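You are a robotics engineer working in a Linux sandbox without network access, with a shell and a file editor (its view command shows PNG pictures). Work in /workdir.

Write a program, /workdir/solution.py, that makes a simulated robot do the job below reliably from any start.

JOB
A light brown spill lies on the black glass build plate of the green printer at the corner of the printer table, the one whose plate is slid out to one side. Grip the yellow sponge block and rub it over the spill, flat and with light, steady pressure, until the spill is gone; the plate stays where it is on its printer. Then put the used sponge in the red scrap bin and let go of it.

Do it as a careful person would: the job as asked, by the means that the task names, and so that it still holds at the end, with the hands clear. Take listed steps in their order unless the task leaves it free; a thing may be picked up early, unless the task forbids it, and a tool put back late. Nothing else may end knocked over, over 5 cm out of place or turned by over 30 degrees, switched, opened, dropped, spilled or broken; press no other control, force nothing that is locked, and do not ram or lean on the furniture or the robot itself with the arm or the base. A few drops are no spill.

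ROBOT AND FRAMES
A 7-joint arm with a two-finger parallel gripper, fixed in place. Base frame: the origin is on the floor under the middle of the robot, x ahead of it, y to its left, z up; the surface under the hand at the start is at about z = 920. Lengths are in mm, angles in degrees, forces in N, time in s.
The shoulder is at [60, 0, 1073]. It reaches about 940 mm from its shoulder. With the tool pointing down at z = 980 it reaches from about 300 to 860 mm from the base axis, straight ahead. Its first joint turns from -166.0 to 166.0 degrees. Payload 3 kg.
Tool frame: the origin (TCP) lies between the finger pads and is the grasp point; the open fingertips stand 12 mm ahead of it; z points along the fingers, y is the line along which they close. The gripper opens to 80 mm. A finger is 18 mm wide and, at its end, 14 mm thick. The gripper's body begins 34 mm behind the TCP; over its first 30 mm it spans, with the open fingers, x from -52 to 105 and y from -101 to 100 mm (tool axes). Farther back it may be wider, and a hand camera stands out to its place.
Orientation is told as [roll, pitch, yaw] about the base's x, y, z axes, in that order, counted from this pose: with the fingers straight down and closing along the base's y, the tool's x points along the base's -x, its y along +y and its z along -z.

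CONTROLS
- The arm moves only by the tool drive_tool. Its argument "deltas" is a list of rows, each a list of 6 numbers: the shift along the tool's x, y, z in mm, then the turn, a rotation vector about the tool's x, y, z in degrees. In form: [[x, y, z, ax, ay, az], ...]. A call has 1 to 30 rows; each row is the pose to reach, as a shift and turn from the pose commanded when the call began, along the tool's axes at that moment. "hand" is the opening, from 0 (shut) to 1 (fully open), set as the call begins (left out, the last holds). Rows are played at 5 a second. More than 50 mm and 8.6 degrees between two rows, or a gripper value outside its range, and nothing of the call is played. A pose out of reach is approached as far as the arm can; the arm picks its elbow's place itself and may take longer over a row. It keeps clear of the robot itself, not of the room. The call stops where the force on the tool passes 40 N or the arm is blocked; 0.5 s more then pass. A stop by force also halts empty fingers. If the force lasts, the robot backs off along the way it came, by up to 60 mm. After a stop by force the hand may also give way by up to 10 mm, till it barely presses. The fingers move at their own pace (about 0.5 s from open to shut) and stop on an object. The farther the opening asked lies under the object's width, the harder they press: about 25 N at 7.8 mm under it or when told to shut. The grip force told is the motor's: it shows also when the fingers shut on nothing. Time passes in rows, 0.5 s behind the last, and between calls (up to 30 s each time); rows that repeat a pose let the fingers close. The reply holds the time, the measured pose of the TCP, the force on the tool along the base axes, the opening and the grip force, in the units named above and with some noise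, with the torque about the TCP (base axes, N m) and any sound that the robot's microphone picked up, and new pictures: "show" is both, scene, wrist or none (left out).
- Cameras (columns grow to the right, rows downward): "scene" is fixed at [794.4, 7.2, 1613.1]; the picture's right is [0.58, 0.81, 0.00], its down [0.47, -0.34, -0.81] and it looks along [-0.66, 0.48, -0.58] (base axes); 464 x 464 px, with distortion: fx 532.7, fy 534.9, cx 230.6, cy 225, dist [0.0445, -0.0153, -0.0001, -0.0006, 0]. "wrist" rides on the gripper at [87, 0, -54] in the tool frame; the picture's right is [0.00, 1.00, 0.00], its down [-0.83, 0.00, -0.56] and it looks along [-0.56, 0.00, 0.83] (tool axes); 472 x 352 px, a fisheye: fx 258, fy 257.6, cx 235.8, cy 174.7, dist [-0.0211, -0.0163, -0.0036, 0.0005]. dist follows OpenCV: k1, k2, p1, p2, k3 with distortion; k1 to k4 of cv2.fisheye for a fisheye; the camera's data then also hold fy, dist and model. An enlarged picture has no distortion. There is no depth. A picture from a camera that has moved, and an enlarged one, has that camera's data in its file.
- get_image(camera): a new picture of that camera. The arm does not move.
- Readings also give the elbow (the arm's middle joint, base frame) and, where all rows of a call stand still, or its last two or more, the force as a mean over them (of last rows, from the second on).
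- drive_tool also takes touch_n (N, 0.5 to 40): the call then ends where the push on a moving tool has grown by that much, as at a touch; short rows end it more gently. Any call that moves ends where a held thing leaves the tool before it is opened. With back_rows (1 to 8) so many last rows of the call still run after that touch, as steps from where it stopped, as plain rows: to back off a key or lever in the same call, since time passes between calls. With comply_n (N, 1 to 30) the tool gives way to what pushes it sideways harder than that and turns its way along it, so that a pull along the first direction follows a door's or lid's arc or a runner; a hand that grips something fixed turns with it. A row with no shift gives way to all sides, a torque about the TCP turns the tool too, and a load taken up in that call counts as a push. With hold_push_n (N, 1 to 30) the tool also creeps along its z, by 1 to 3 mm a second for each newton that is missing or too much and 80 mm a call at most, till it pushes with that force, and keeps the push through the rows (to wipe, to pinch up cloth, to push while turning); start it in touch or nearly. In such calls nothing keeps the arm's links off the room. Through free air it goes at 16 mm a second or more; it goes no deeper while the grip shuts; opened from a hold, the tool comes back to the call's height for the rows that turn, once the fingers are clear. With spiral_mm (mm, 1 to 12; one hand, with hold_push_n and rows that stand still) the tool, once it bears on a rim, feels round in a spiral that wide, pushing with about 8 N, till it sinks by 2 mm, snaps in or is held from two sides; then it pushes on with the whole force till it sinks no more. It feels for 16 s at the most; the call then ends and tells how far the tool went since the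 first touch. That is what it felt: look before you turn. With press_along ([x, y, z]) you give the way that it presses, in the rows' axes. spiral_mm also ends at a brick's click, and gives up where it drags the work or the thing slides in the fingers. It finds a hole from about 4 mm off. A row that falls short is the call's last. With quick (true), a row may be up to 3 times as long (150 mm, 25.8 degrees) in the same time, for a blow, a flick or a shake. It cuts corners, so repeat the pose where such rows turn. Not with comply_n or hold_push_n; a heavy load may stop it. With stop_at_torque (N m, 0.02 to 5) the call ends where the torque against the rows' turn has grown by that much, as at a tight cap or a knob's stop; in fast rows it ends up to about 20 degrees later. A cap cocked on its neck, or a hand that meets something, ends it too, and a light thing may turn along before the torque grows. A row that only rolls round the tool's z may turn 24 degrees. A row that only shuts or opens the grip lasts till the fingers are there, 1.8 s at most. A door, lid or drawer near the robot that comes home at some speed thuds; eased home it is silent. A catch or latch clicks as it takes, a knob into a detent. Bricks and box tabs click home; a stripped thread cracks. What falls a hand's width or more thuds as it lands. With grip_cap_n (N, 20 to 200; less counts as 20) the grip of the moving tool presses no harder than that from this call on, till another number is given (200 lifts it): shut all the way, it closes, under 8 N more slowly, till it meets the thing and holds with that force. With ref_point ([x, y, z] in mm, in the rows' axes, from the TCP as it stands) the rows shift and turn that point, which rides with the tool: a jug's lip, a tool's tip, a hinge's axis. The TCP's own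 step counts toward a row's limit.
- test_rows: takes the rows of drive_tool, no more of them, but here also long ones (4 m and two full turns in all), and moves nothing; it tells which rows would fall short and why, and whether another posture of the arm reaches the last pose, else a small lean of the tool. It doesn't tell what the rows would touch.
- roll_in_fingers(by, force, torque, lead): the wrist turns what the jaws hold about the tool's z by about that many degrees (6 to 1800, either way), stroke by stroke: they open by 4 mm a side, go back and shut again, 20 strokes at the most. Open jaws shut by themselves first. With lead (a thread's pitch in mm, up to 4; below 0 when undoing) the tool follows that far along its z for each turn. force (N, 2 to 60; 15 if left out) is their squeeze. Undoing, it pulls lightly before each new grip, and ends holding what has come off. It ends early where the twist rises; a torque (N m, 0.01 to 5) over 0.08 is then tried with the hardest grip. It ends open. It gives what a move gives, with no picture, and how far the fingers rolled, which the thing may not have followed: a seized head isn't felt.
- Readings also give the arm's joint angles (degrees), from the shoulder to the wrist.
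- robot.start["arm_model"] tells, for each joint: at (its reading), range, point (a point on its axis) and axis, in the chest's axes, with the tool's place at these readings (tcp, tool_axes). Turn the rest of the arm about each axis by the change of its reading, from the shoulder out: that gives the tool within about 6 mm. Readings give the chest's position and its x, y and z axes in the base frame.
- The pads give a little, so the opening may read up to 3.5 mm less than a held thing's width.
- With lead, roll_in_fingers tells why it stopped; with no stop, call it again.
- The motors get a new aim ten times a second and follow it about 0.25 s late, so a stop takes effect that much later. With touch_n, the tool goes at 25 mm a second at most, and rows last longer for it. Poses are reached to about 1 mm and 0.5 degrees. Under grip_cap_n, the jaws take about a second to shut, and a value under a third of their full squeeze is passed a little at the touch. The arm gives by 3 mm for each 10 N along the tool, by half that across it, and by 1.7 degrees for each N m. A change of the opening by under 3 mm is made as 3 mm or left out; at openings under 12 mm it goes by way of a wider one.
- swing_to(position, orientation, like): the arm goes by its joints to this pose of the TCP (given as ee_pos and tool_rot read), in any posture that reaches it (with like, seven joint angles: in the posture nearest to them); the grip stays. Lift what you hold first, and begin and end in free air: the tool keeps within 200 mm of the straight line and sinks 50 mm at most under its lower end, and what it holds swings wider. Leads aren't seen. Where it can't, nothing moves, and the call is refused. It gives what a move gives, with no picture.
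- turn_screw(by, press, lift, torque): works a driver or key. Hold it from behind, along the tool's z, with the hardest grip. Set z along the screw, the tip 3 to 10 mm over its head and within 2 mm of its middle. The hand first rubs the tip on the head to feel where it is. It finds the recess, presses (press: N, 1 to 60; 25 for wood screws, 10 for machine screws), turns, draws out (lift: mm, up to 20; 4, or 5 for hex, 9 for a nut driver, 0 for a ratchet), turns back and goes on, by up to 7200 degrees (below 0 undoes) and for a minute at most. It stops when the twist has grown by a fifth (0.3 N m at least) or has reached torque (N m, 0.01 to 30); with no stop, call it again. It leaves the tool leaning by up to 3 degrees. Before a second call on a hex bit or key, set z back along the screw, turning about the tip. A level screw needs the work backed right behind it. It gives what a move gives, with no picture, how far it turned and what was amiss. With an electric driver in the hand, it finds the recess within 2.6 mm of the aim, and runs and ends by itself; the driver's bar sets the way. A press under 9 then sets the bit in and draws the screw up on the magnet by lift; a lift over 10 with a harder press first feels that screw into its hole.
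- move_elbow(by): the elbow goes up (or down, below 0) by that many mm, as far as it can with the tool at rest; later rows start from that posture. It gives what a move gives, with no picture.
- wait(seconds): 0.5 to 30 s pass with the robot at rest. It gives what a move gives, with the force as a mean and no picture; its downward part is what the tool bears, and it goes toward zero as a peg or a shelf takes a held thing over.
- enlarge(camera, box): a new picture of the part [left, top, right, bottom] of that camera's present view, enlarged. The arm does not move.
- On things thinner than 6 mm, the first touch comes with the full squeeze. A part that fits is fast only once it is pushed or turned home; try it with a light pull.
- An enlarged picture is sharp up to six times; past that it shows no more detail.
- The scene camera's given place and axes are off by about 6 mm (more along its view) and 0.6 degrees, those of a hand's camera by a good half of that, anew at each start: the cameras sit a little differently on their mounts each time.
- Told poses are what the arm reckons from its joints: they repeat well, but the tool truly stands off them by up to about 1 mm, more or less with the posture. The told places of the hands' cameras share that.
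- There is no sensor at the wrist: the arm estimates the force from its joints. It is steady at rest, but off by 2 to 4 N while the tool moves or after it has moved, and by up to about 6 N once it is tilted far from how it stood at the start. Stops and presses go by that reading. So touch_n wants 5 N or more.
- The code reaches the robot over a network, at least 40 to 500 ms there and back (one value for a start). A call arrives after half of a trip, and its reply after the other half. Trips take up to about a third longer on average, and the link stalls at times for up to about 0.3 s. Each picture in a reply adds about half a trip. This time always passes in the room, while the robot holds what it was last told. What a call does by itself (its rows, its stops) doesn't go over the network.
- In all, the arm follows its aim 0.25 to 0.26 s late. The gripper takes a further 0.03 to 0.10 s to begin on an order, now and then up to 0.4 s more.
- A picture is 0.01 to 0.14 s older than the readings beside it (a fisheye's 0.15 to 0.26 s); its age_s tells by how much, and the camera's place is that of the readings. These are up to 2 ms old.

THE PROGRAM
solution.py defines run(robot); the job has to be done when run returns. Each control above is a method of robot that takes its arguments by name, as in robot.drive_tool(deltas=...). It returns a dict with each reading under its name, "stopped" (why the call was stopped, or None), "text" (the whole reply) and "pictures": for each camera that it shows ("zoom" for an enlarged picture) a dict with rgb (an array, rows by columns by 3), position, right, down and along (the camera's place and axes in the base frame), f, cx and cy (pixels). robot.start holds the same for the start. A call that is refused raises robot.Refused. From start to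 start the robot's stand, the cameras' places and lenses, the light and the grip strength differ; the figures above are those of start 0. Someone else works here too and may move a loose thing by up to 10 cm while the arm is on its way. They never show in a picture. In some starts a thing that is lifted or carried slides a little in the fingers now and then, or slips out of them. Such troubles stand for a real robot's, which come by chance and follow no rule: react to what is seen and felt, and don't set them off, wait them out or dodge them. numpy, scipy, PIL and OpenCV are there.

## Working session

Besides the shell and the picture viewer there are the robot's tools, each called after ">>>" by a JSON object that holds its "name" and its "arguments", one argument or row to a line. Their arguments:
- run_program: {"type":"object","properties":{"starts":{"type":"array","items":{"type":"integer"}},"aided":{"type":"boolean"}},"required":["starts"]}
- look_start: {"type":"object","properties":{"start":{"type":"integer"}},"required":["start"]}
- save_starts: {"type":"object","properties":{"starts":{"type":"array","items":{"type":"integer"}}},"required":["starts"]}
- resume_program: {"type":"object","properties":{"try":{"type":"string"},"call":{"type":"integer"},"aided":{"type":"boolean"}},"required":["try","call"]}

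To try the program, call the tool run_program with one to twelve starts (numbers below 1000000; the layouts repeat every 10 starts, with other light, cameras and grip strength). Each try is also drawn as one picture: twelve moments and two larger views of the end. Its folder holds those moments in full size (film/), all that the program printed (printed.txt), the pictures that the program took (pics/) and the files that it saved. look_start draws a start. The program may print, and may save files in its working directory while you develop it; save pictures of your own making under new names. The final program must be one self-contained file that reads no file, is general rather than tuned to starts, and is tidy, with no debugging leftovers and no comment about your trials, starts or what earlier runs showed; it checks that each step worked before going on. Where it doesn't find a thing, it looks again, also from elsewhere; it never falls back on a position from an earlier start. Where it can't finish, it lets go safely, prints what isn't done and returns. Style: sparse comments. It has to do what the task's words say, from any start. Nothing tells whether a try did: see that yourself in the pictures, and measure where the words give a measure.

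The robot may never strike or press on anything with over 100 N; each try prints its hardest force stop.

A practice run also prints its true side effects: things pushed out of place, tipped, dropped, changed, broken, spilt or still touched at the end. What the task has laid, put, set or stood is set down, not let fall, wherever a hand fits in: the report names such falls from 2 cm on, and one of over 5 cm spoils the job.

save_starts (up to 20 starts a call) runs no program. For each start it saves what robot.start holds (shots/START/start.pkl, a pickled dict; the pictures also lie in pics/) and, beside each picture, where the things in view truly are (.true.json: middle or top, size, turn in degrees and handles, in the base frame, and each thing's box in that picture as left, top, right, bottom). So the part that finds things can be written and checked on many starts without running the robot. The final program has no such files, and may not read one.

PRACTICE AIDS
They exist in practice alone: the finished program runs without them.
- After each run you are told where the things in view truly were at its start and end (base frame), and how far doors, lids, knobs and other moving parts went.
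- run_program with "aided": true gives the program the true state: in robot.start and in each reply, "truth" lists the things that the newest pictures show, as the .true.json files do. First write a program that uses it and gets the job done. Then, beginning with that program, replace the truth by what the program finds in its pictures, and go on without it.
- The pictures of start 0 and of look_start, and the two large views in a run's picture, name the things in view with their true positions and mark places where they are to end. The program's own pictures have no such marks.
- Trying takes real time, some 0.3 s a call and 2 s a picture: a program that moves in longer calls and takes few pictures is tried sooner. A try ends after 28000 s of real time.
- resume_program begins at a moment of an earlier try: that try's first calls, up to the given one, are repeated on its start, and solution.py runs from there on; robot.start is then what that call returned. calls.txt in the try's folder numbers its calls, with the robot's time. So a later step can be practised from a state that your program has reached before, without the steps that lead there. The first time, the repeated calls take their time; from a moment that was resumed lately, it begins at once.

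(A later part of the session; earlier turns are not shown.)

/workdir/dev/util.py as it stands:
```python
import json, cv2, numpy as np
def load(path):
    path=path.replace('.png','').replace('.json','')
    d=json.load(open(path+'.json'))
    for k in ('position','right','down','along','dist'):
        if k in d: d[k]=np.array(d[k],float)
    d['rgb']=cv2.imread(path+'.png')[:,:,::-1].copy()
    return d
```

View /tmp/m1.png

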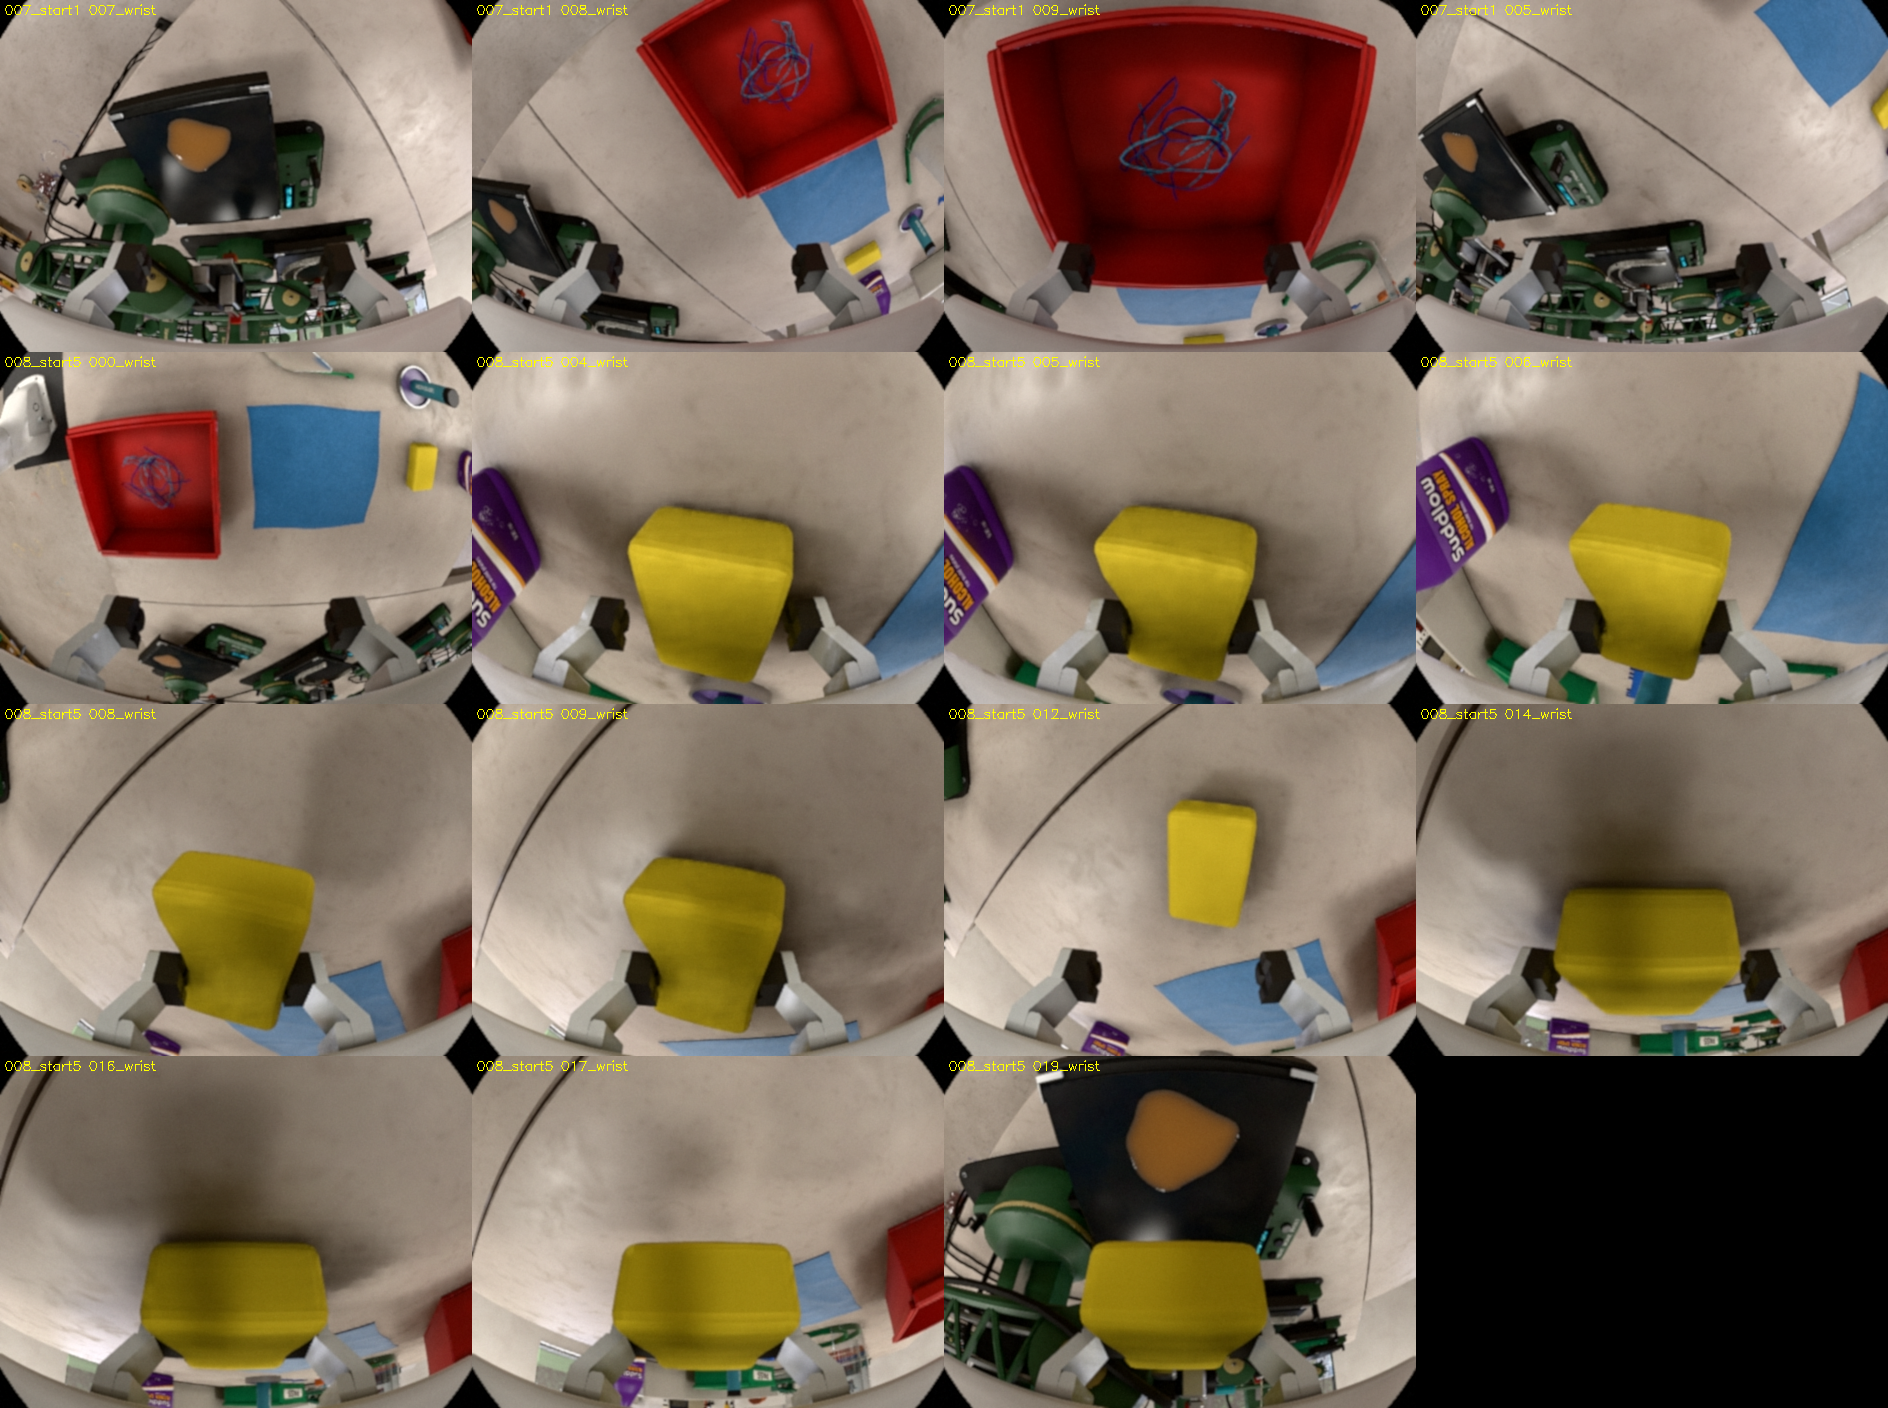

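View /tmp/m2.png

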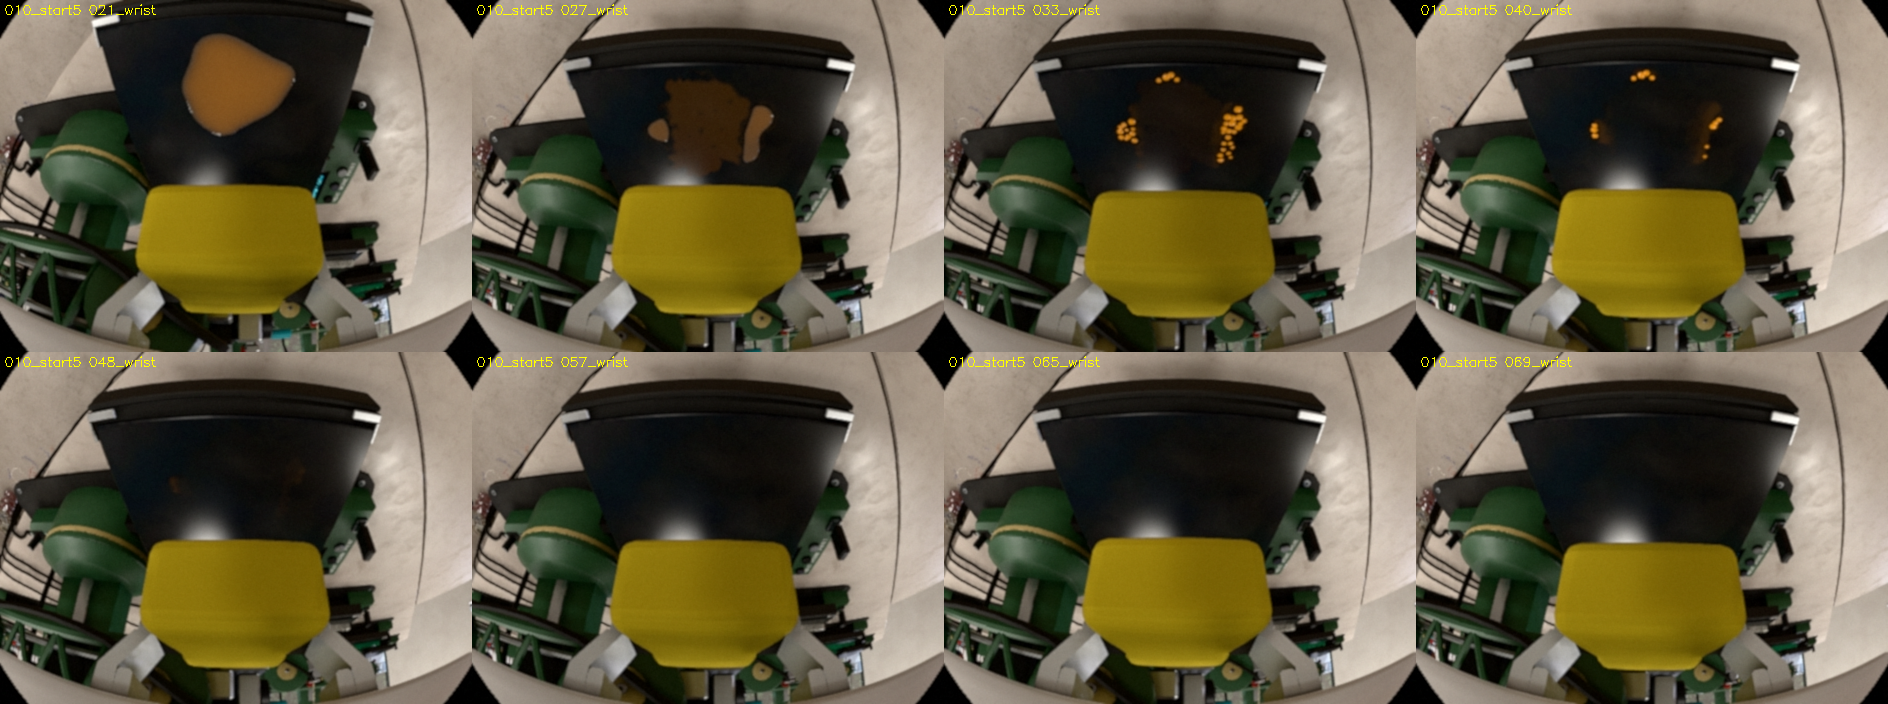

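```bash
cd /workdir && cat > dev/p1.py <<'EOF'
"""Wipe the spill off the printer's build plate with the sponge, then put the sponge in the scrap bin.

A pose is [x, y, z, yaw, lean, roll]. With a positive lean the fingers point ahead along the yaw
and the hand camera trails on the low side.
"""
from collections import namedtuple
from itertools import combinations, product

import cv2
import numpy as np
from scipy.optimize import least_squares
from scipy.spatial.transform import Rotation

TABLE = 920.0
SHOULDER = np.array([60.0, 0.0, 1073.0])
ARM_SPAN = 710.0  # from the shoulder to the wrist centre
SPONGE = (80.0, 50.0, 28.0)
BIN = (204.0, 188.0, 70.0)
PALM = 34.0  # from the TCP back to the gripper's body

# hue from, hue to, least saturation, least value
YELLOW = (20, 36, 140, 55)
RED = (170, 7, 140, 30)
BROWN = (8, 19, 95, 65)
BLUE = (97, 114, 80, 60)

Box = namedtuple("Box", "xy yaw size floor match")
Pool = namedtuple("Pool", "eye ray area outline")


class Trouble(Exception):
    """A step that cannot be finished."""


# Geometry

def heading(angle):
    return np.array([np.cos(np.radians(angle)), np.sin(np.radians(angle))])


def turned(xy, angle):
    c, s = heading(angle)
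    return np.asarray(xy, float) @ np.array([[c, s], [-s, c]])


def wrap(angle, period=360.0):
    return (angle + period / 2) % period - period / 2


def azimuth(xy):
    return np.degrees(np.arctan2(xy[1] - SHOULDER[1], xy[0] - SHOULDER[0]))


def radius(xy):
    return np.linalg.norm(xy[:2] - SHOULDER[:2])


def box_distance(points, xy, yaw, size, corner=4.0):
    """Signed distance in plan from points to the outline of a box."""
    d = np.abs(turned(points - xy, -yaw)) - (np.array(size[:2]) / 2 - corner)
    return np.linalg.norm(np.maximum(d, 0), axis=-1) + np.minimum(d.max(axis=-1), 0) - corner


def at_height(xy, z):
    return np.concatenate([xy, np.full((*np.shape(xy)[:-1], 1), z)], axis=-1)


# Cameras

def is_wrist(pic):
    return pic.get("model") == "fisheye"


def camera_axes(pic):
    return np.array([pic["right"], pic["down"], pic["along"]], float)


def rays(pic, pixels):
    matrix = np.array([[pic["f"], 0, pic["cx"]], [0, pic["fy"], pic["cy"]], [0, 0, 1]], float)
    undistort = cv2.fisheye.undistortPoints if is_wrist(pic) else cv2.undistortPoints
    flat = undistort(np.array(pixels, float).reshape(-1, 1, 2), matrix, np.array(pic["dist"], float))
    return at_height(flat[:, 0], 1.0) @ camera_axes(pic)


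def on_level(pic, pixels, z):
    d, eye = rays(pic, pixels), np.array(pic["position"], float)
    return eye[:2] + d[:, :2] * (z - eye[2]) / np.minimum(d[:, 2:], -0.02)


def project(pic, points):
    x, y, z = np.moveaxis((points - np.array(pic["position"])) @ camera_axes(pic).T, -1, 0)
    r, k = np.maximum(np.hypot(x, y), 1e-9), pic["dist"]
    angle = np.minimum(np.arctan2(r, z), 1.2)
    if is_wrist(pic):
        s = angle * np.polyval([*k[3::-1], 1], angle ** 2)
    else:
        s = np.tan(angle) * np.polyval([k[1], k[0], 1], np.minimum(np.tan(angle), 1) ** 2)
    return np.stack([pic["cx"] + pic["f"] * s * x / r, pic["cy"] + pic["fy"] * s * y / r], axis=-1)


def sample(pic, image, points):
    """The values of an image at a grid of points in the room; zero outside the picture."""
    return cv2.remap(image.astype(np.float32), project(pic, points).astype(np.float32), None, cv2.INTER_LINEAR)


def hsv(pic):
    return cv2.split(cv2.cvtColor(cv2.GaussianBlur(pic["rgb"], (3, 3), 0), cv2.COLOR_RGB2HSV).astype(np.int16))


def coloured(pic, colour):
    first, last, saturation, value = colour
    h, s, v = hsv(pic)
    return ((h - first) % 180 <= (last - first) % 180) & (s >= saturation) & (v >= value)


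def grown(mask, by):
    disc = cv2.getStructuringElement(cv2.MORPH_ELLIPSE, (2 * abs(by) + 1,) * 2)
    return (cv2.dilate if by > 0 else cv2.erode)(mask.astype(np.uint8), disc) > 0


def open_view(pic):
    """The pixels that show the room, not the picture's rim or the gripper."""
    rows, columns = np.indices(pic["rgb"].shape[:2])
    view = np.pad(np.ones(np.subtract(rows.shape, 2), bool), 1)
    if is_wrist(pic):
        x, y = (columns - pic["cx"]) / pic["f"], (rows - pic["cy"]) / pic["fy"]
        view &= (np.hypot(x, y) < 0.95) & (y < 0.22)
    return view


def blobs(mask, least):
    count, labels, stats, _ = cv2.connectedComponentsWithStats(mask.astype(np.uint8))
    order = sorted(range(1, count), key=lambda i: -stats[i, cv2.CC_STAT_AREA])
    return [labels == i for i in order if stats[i, cv2.CC_STAT_AREA] >= least]


def contour(blob):
    return max(cv2.findContours(blob.astype(np.uint8), cv2.RETR_EXTERNAL, cv2.CHAIN_APPROX_NONE)[0], key=len)[:, 0]


def filled(pixels, shape):
    hull = cv2.convexHull(np.rint(pixels).astype(np.int32))
    return cv2.fillConvexPoly(np.zeros(shape, np.uint8), hull, 1) > 0


# Finding things

def fit_box(pic, blob, view, size, floor):
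    """The upright box whose silhouette follows the blob's edge, as far as that is in view."""
    outline = contour(blob)
    edge = outline[grown(view, -3)[outline[:, 1], outline[:, 0]]]
    if len(edge) < max(20, 0.3 * len(outline)):
        return None
    edge = edge[::len(edge) // 120 + 1]
    levels = np.linspace(floor + 1, floor + size[2] - 1, 10)
    crossings = np.array([on_level(pic, edge, z) for z in levels])
    middle = on_level(pic, [np.argwhere(blob).mean(axis=0)[::-1]], levels.mean())[0]
    if radius(middle) > 1100:
        return None
    fits = [least_squares(lambda q: box_distance(crossings, q[:2], q[2], size).min(axis=0),
                          [*middle, yaw], loss="soft_l1", max_nfev=40) for yaw in (0, 45, 90, 135)]
    x, y, yaw = min(fits, key=lambda fit: fit.cost).x
    steps = np.linspace(-0.5, 0.5, 7)
    plan = turned(np.array(list(product(steps, steps))) * size[:2], yaw) + [x, y]
    model = filled(project(pic, np.vstack([at_height(plan, z) for z in levels[[0, -1]]])), blob.shape) & view
    seen = filled(outline, blob.shape) & view
    return Box(np.array([x, y]), yaw, size, floor, (model & seen).sum() / (model | seen).sum())


def best_box(boxes, least):
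    return max((box for box in boxes if box and box.match >= least), key=lambda box: box.match, default=None)


def see_sponge(pic, floor=TABLE, size=SPONGE):
    view = open_view(pic)
    found = blobs(coloured(pic, YELLOW) & view, 120)[:4]
    return best_box([fit_box(pic, blob, view, size, floor) for blob in found], 0.85 if is_wrist(pic) else 0.72)


def see_bin(pic):
    view = open_view(pic) & ~grown(coloured(pic, YELLOW), 3)
    found = blobs(coloured(pic, RED) & view, 1200)[:2]
    return best_box([fit_box(pic, blob, view, BIN, TABLE) for blob in found], 0.75)


def see_pools(pic):
    """Brown patches on a black ground. Area and outline are those on a level 1 mm under the camera."""
    _, saturation, value = hsv(pic)
    view, eye, pools = open_view(pic), np.array(pic["position"], float), []
    for blob in blobs(grown(grown(coloured(pic, BROWN) & view, -1), 1), 50):
        ring = grown(blob, 5) & ~grown(blob, 2)
        black = (value[ring] < 0.65 * np.median(value[blob])) & (saturation[ring] * value[ring] < 255 * 22)
        if black.mean() < 0.55 or not view[ring].all():
            continue
        outline = on_level(pic, contour(blob), eye[2] - 1) - eye[:2]
        m = cv2.moments(outline.astype(np.float32))
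        if m["m00"] > 0:
            pools.append(Pool(eye, np.array([m["m10"], m["m01"], -m["m00"]]) / m["m00"], m["m00"], outline))
    return pools


def match_pools(pools, slack):
    """The middle and outline of the largest patch on which two views agree, or None."""
    matches = []
    for a, b in combinations(pools, 2):
        if np.linalg.norm(np.cross(a.ray, b.ray)) < 0.15 * np.linalg.norm(a.ray) * np.linalg.norm(b.ray):
            continue
        da, db = np.linalg.lstsq(np.column_stack([a.ray, -b.ray]), b.eye - a.eye, rcond=None)[0]
        pa, pb = a.eye + da * a.ray, b.eye + db * b.ray
        small, large = sorted([a.area * da ** 2, b.area * db ** 2])
        if (np.linalg.norm(pa - pb) < slack and TABLE + 20 < pa[2] < TABLE + 200 and radius(pa) < 900
                and min(da, db) > 0 and max(300, 0.6 * large) < small < 20000):
            matches.append((small, (pa + pb) / 2, a.eye[:2] + da * a.outline))
    return max(matches, key=lambda match: match[0])[1:] if matches else None
EOF
cat > dev/t1.py <<'EOF'
import sys, glob, pickle, time
sys.path.insert(0,'dev')
from p1 import *
from util import load
OFF={0:(0,0),1:(100,-50),2:(50,-50)}
def off(n): return np.array(OFF[(n%10)%3],float)
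def fmt(b,t,yaw,per=180):
    return '      none          ' if b is None else '%5.1f %5.1f %5.1f %.2f'%(*(b.xy-t),wrap(b.yaw-yaw,per),b.match)
for n in range(20):
    st=pickle.load(open(f'shots/{n}/start.pkl','rb'))
    o=off(n); out=[]; pools=[]; t=time.time()
    for cam in('scene','wrist'):
        pic=st['pictures'][cam]
        out+=[fmt(see_sponge(pic),o+[60,890],10.6),fmt(see_bin(pic),o+[100,460],0)]
        p=see_pools(pic); pools+=p; out.append(str(len(p)))
    m=match_pools(pools,30)
    print(n,' | '.join(out),None if m is None else np.round(m[0]-[*(o+[557,411]),990]),round(time.time()-t,1))
print({k:(type(v),getattr(v,'shape',None)) for k,v in pic.items()})
EOF
python3 dev/t1.py
```

```text
0  22.0 -25.4  19.2 0.81 |  11.3 -10.5  -0.8 0.95 | 3 |       none           |   1.0  -1.5  -0.0 0.96 | 0 None 0.2
1  12.4   0.9  -2.4 0.91 |  13.5   4.4  -0.5 0.93 | 1 |       none           |   1.8  -0.8   0.4 0.98 | 0 None 0.2
2   3.0   1.7   5.3 0.84 |  12.1   0.2  89.8 0.93 | 1 |       none           |       none           | 1 [-7.  0.  9.] 0.1
3  10.9  12.5   3.6 0.86 |  11.3  23.2  -1.2 0.93 | 1 |       none           |       none           | 1 [ 3.  6. -8.] 0.2
4  16.6   2.8   1.6 0.89 |  16.1   9.9  -1.9 0.94 | 1 |   3.9  -2.8   5.6 0.86 |   8.7   4.6   0.0 0.98 | 0 None 0.3
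5   6.2 -20.1  21.4 0.79 |   2.7 -10.1  -0.8 0.95 | 2 |   2.4  -0.3   2.3 0.85 |   0.9  -1.5   0.9 0.94 | 0 None 0.3
6   4.4   0.8  -8.5 0.83 |  -3.3   2.3   0.1 0.94 | 2 |       none           |       none           | 1 [-4.  2.  3.] 0.2
7   5.2  -2.9   1.2 0.88 |   6.3   2.9   1.8 0.95 | 0 |       none           |   2.9  -1.2   0.6 0.98 | 0 None 0.2
8   7.1  -2.6  -5.5 0.87 |  -2.2   3.2  -0.7 0.97 | 1 |       none           |   7.1   1.0   0.3 0.97 | 0 None 0.3
9   2.8  -3.3  -0.6 0.90 |   5.1  -0.9  -0.8 0.94 | 1 |       none           |   2.4  -1.5   0.9 0.99 | 0 None 0.3
10   5.3   2.7   5.0 0.88 |   0.7   3.5  -0.0 0.96 | 1 |       none           |   5.1  -5.5  -0.0 0.98 | 0 None 0.3
11 -21.2   3.1  -5.6 0.82 | -20.5  -0.8   0.3 0.96 | 2 |  -1.4   4.6  -1.9 0.90 |   1.0   5.2   0.0 0.96 | 0 None 0.2
12   9.6  -5.7  13.1 0.84 |   4.3   0.1   0.0 0.95 | 1 |       none           |   3.3   1.2 -89.4 0.95 | 0 None 0.3
13   3.0   4.2  -1.1 0.93 |  -2.1   2.1  -1.0 0.96 | 0 |       none           |   4.0   1.6  -0.2 0.97 | 0 None 0.2
14   1.5 -12.0  -8.9 0.82 |  -4.2  -2.5   0.4 0.96 | 2 |       none           |   2.0  -7.8 -89.7 0.95 | 0 None 0.3
15 -10.6  19.1   2.3 0.86 |  -6.9  17.3  89.6 0.94 | 1 |       none           |  -1.8   2.9   0.1 0.94 | 0 None 0.2
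16  -2.1   0.9  -0.0 0.89 |  -0.8  -1.5  -1.1 0.94 | 1 |       none           |       none           | 1 [ 1. -5. -4.] 0.1
17  -2.8 -13.5   0.8 0.88 |  -9.3 -16.9  -1.1 0.93 | 1 |       none           |   8.8   0.7  89.7 0.96 | 0 None 0.2
18   6.9  -7.4   2.3 0.88 |   4.3 -13.1 -89.5 0.96 | 2 |       none           |   6.5   0.1   0.9 0.98 | 0 None 0.3
19   4.3 -10.1   3.6 0.89 |   5.8 -13.5   0.9 0.94 | 3 |       none           |       none           | 0 None 0.2
{'position': (<class 'numpy.ndarray'>, (3,)), 'right': (<class 'numpy.ndarray'>, (3,)), 'down': (<class 'numpy.ndarray'>, (3,)), 'along': (<class 'numpy.ndarray'>, (3,)), 'f': (<class 'float'>, None), 'cx': (<class 'float'>, None), 'cy': (<class 'float'>, None), 'fy': (<class 'float'>, None), 'dist': (<class 'numpy.ndarray'>, (4,)), 'model': (<class 'str'>, None), 'age_s': (<class 'float'>, None), 'rgb': (<class 'numpy.ndarray'>, (352, 472, 3))}
```

```bash
cd /workdir && cat > dev/t2.py <<'EOF'
import sys, glob, pickle, time
sys.path.insert(0,'dev')
from p1 import *
import p1
from util import load
OFF={0:(0,0),1:(100,-50),2:(50,-50)}
def off(n): return np.array(OFF[(n%10)%3],float)
def fmt(b,t,yaw,per=180):
    return '      none            ' if b is None else '%5.1f %5.1f %5.1f %.2f'%(*(b.xy-t),wrap(b.yaw-yaw,per),b.match)
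for n in (1,2,3,4,5,6,7,8,9,11,13,18):
    o=off(n); L=lambda k: load(f'runs/007_start{n}/pics/{k}')
    out=[fmt(see_sponge(L(k+'_wrist')),o+[60,890],10.6) for k in('001','002','003','004')]
    out+=[fmt(see_bin(L(k+'_wrist')),o+[100,460],0,90) for k in('008','009')]
    P=[see_pools(L(k+'_wrist')) for k in ('001','005','007','008')]
    m=match_pools(P[1]+P[2],20)
    print(n,' | '.join(out),[len(p) for p in P],None if m is None else np.round(m[0]-[*(o+[557,411]),990]))
pic=load('runs/007_start9/pics/002_wrist'); 
ims=[]
for f in ['runs/007_start9/pics/002_wrist','runs/007_start9/pics/003_wrist','runs/007_start7/pics/003_wrist','runs/008_start5/pics/012_wrist']:
    pic=load(f); b=see_sponge(pic); im=pic['rgb'][:,:,::-1].copy(); im=cv2.resize(im,None,fx=3,fy=3,interpolation=cv2.INTER_CUBIC)
    m=coloured(pic,YELLOW)
    for p in contour(blobs(m,50)[0]): cv2.circle(im,tuple(int(x*3+1) for x in p),1,(255,0,0),-1)
    if b:
        steps=np.array([[-.5,-.5],[.5,-.5],[.5,.5],[-.5,.5]])
        plan=turned(steps*b.size[:2],b.yaw)+b.xy
        for z in (920,948):
            cv2.polylines(im,[np.rint(project(pic,at_height(plan,z))*3+1).astype(np.int32)],True,(0,0,255),1)
    c=np.argwhere(blobs(m,50)[0]).mean(0)*3
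    ims.append(im[max(0,int(c[0])-250):max(0,int(c[0])-250)+500,int(c[1])-300:int(c[1])+300])
cv2.imwrite('/tmp/m1.png',np.vstack([np.hstack(ims[:2]),np.hstack(ims[2:])]))
EOF
python3 dev/t2.py
```

```text
1       none             |       none             |  -1.0   5.0   1.1 0.88 |   1.1   5.9  -0.4 0.89 |  -2.5   3.6  -0.4 0.98 |  -2.7   9.4   1.3 0.98 [1, 1, 1, 0] [ 4. -4. -1.]
2       none             |   0.5  -0.2  -5.2 0.87 |   0.8  -4.7  -0.1 0.86 |   1.3  -3.8  -0.9 0.87 |  -0.1  -1.9  -0.3 0.98 |  -0.2  -5.6   0.2 0.99 [1, 1, 1, 0] [ 1. -1. -5.]Traceback (most recent call last):
  File "/workdir/dev/t2.py", line 14, in <module>
    P=[see_pools(L(k+'_wrist')) for k in ('001','005','007','008')]
                 ~^^^^^^^^^^^^
  File "/workdir/dev/t2.py", line 11, in <lambda>
    o=off(n); L=lambda k: load(f'runs/007_start{n}/pics/{k}')
                          ~~~~^^^^^^^^^^^^^^^^^^^^^^^^^^^^^^^
  File "/workdir/dev/util.py", line 4, in load
    d=json.load(open(path+'.json'))
                ~~~~^^^^^^^^^^^^^^
FileNotFoundError: [Errno 2] No such file or directory: 'runs/007_start3/pics/005_wrist.json'
```

View /tmp/m1.png

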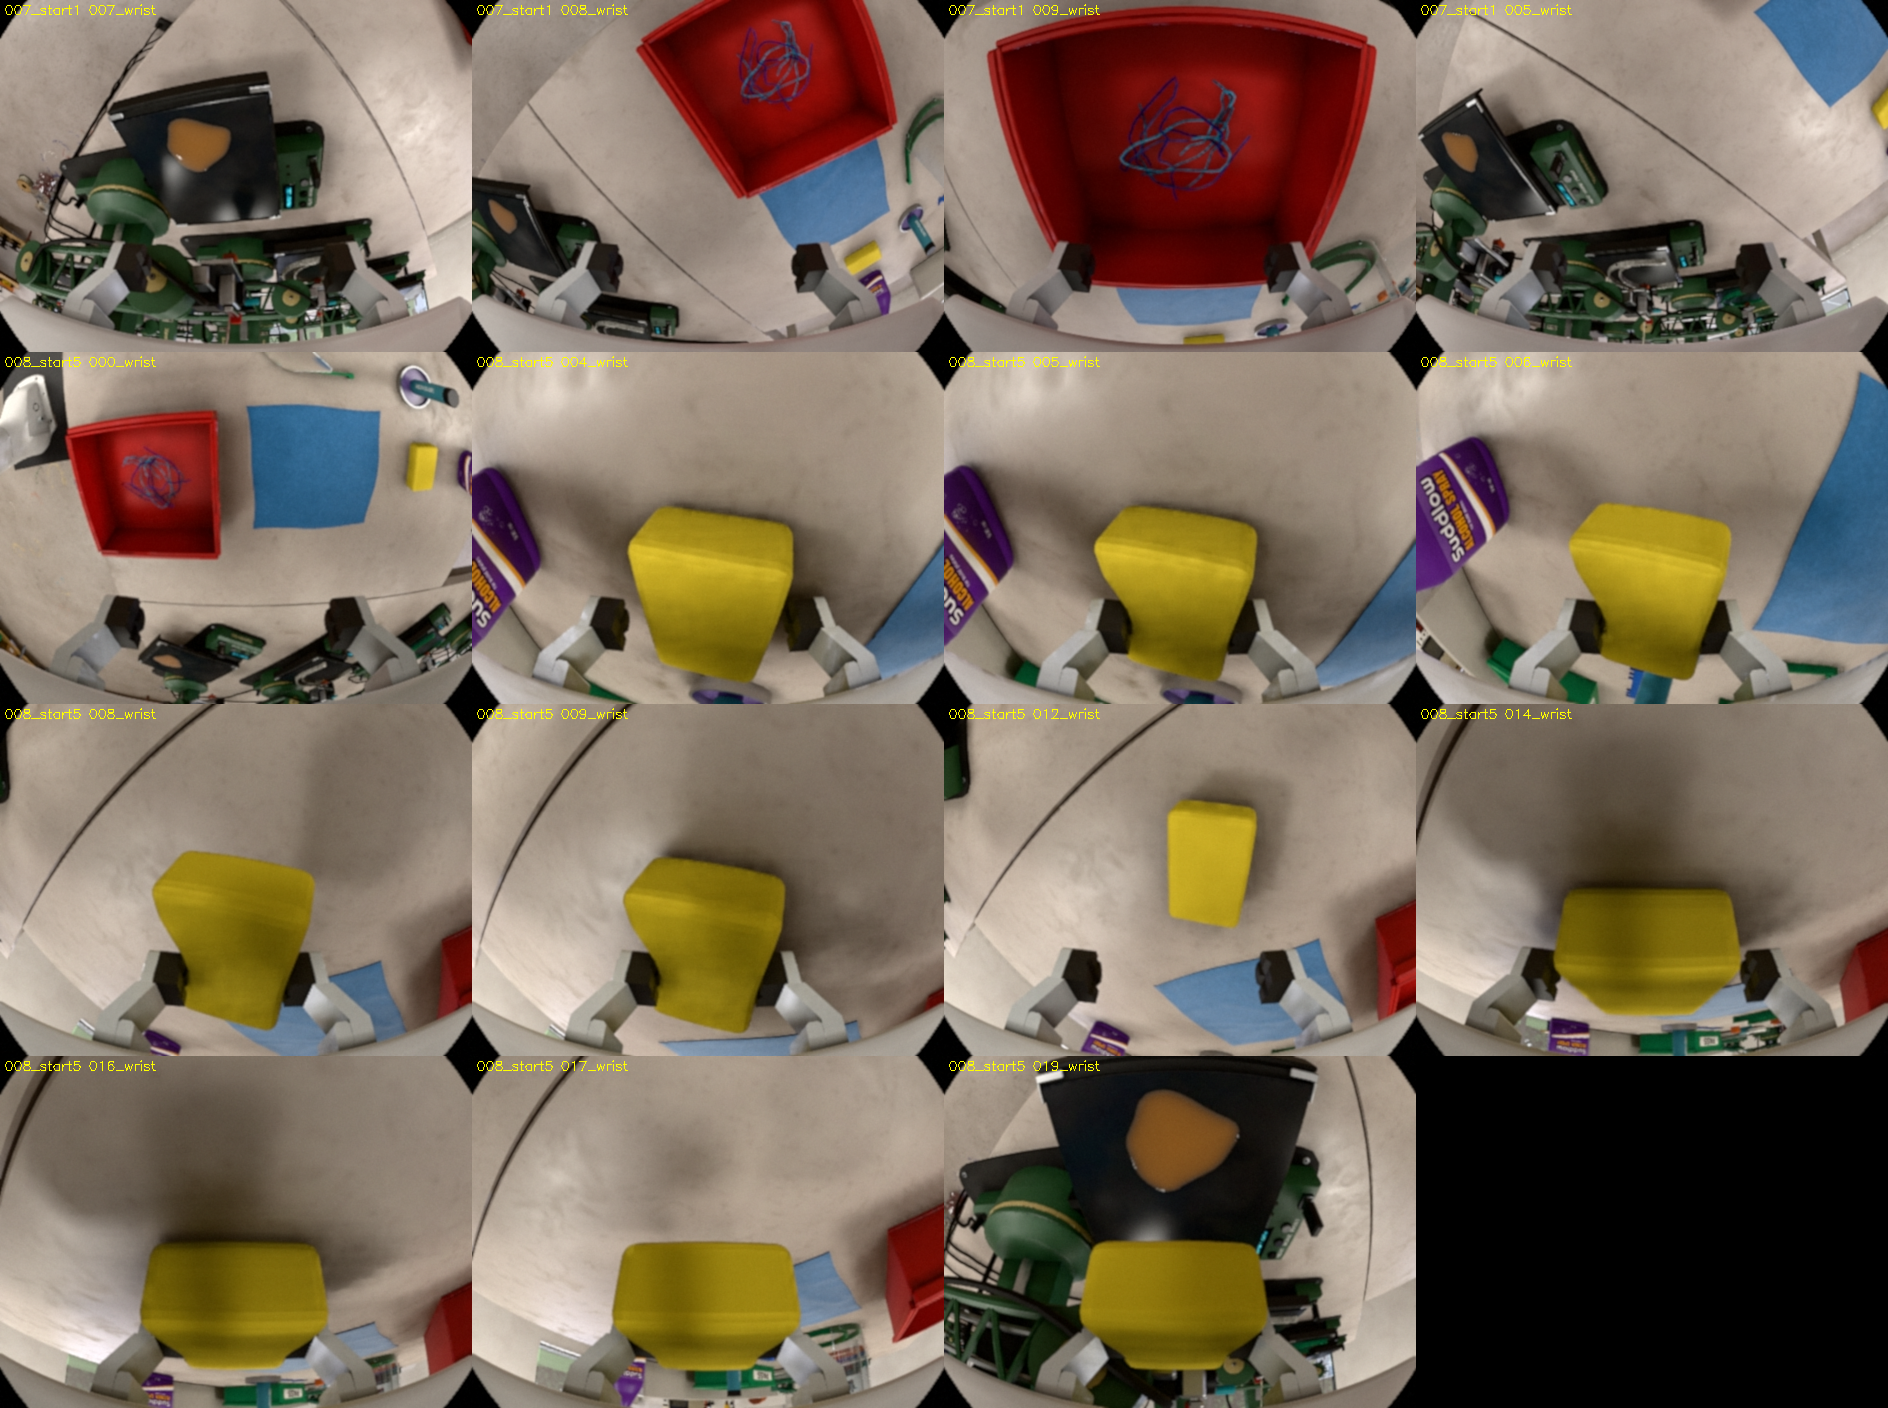

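```bash
cd /workdir && cat > dev/t3.py <<'EOF'
import sys, glob, pickle, time
sys.path.insert(0,'dev')
from p1 import *
from util import load
OFF={0:(0,0),1:(100,-50),2:(50,-50)}
def off(n): return np.array(OFF[(n%10)%3],float)
data=[]
for n in (1,2,3,4,5,6,7,8,9,11,13,18):
    fs=sorted(glob.glob(f'runs/007_start{n}/pics/*wrist.png'))
    for f in fs[2:5]:
        pic=load(f); b=blobs(coloured(pic,YELLOW)&open_view(pic),120)[0]; e=contour(b); e=e[grown(open_view(pic),-3)[e[:,1],e[:,0]]]
        data.append((pic,e[::4],off(n)+[60,890]))
for f in ['runs/008_start5/pics/012_wrist']*6:
    pic=load(f); b=blobs(coloured(pic,YELLOW)&open_view(pic),120)[0]; e=contour(b); data.append((pic,e[::4],None))
def res(q):
    L,W,H,r,lo=q[:5]; out=[]
    for i,(pic,e,c) in enumerate(data):
        p=q[5+3*i:8+3*i]
        cr=np.array([on_level(pic,e,z) for z in np.linspace(920+lo,920+H,4)])
        out.append(box_distance(cr,p[:2],p[2],(L,W),r).min(0))
    return np.concatenate(out)
q0=[78,48,27,4,1]
for pic,e,c in data: q0+= [*c,10.6] if c is not None else [350,600,145]
f=least_squares(res,q0,loss='soft_l1',max_nfev=15)
print(f.x[:5],np.sqrt(np.mean(f.fun**2)))
print(np.round([f.x[5+3*i:8+3*i]-[*c,10.6] for i,(_,_,c) in enumerate(data) if c is not None],1).reshape(12,9))
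EOF
time python3 dev/t3.py
```

```text
[75.67820168 48.50417692 26.04686501  2.32584731  4.63172211] 1.3137552230903058
[[-2.2  5.3 -0.4 -0.6  1.9 -0.7  0.8  1.  -0.3]
 [-0.4 -2.1  0.3  0.1 -8.4 -0.8  1.3 -8.8 -0.9]
 [-3.1 -1.2  1.  -1.3  2.3 -0.1  0.  -2.3  0.5]
 [-1.2  2.   0.  -1.6  2.8 -0.9  1.1 -3.1 -1.1]
 [-2.3  2.6 -0.2  2.8 -3.3 -1.3  2.2 -6.3 -1. ]
 [-0.8  6.4  0.2 -0.3  5.3 -0.8 -1.8  1.3 -0.3]
 [-3.3 -1.6  0.2 -3.7  5.4  0.3 -2.3 -3.9  0.6]
 [-1.4 -0.4 -0.6 -2.3 -2.1 -0.2 -2.  -0.7 -0.1]
 [ 0.6 -2.8  0.8  0.7 -7.6 -0.1 -0.1 -2.7  1. ]
 [-3.7  1.8  0.  -3.1 -3.6 -0.2 -2.4 -0.9 -0.5]
 [ 2.1 -3.  -0.6  0.6 -1.2 -0.9  2.2 -7.  -0.1]
 [ 3.  -2.2 -0.7  2.9 -4.1 -0.8  1.1 -6.9 -1.1]]
real	0m12.013s
user	0m13.186s
sys	0m0.334s
```

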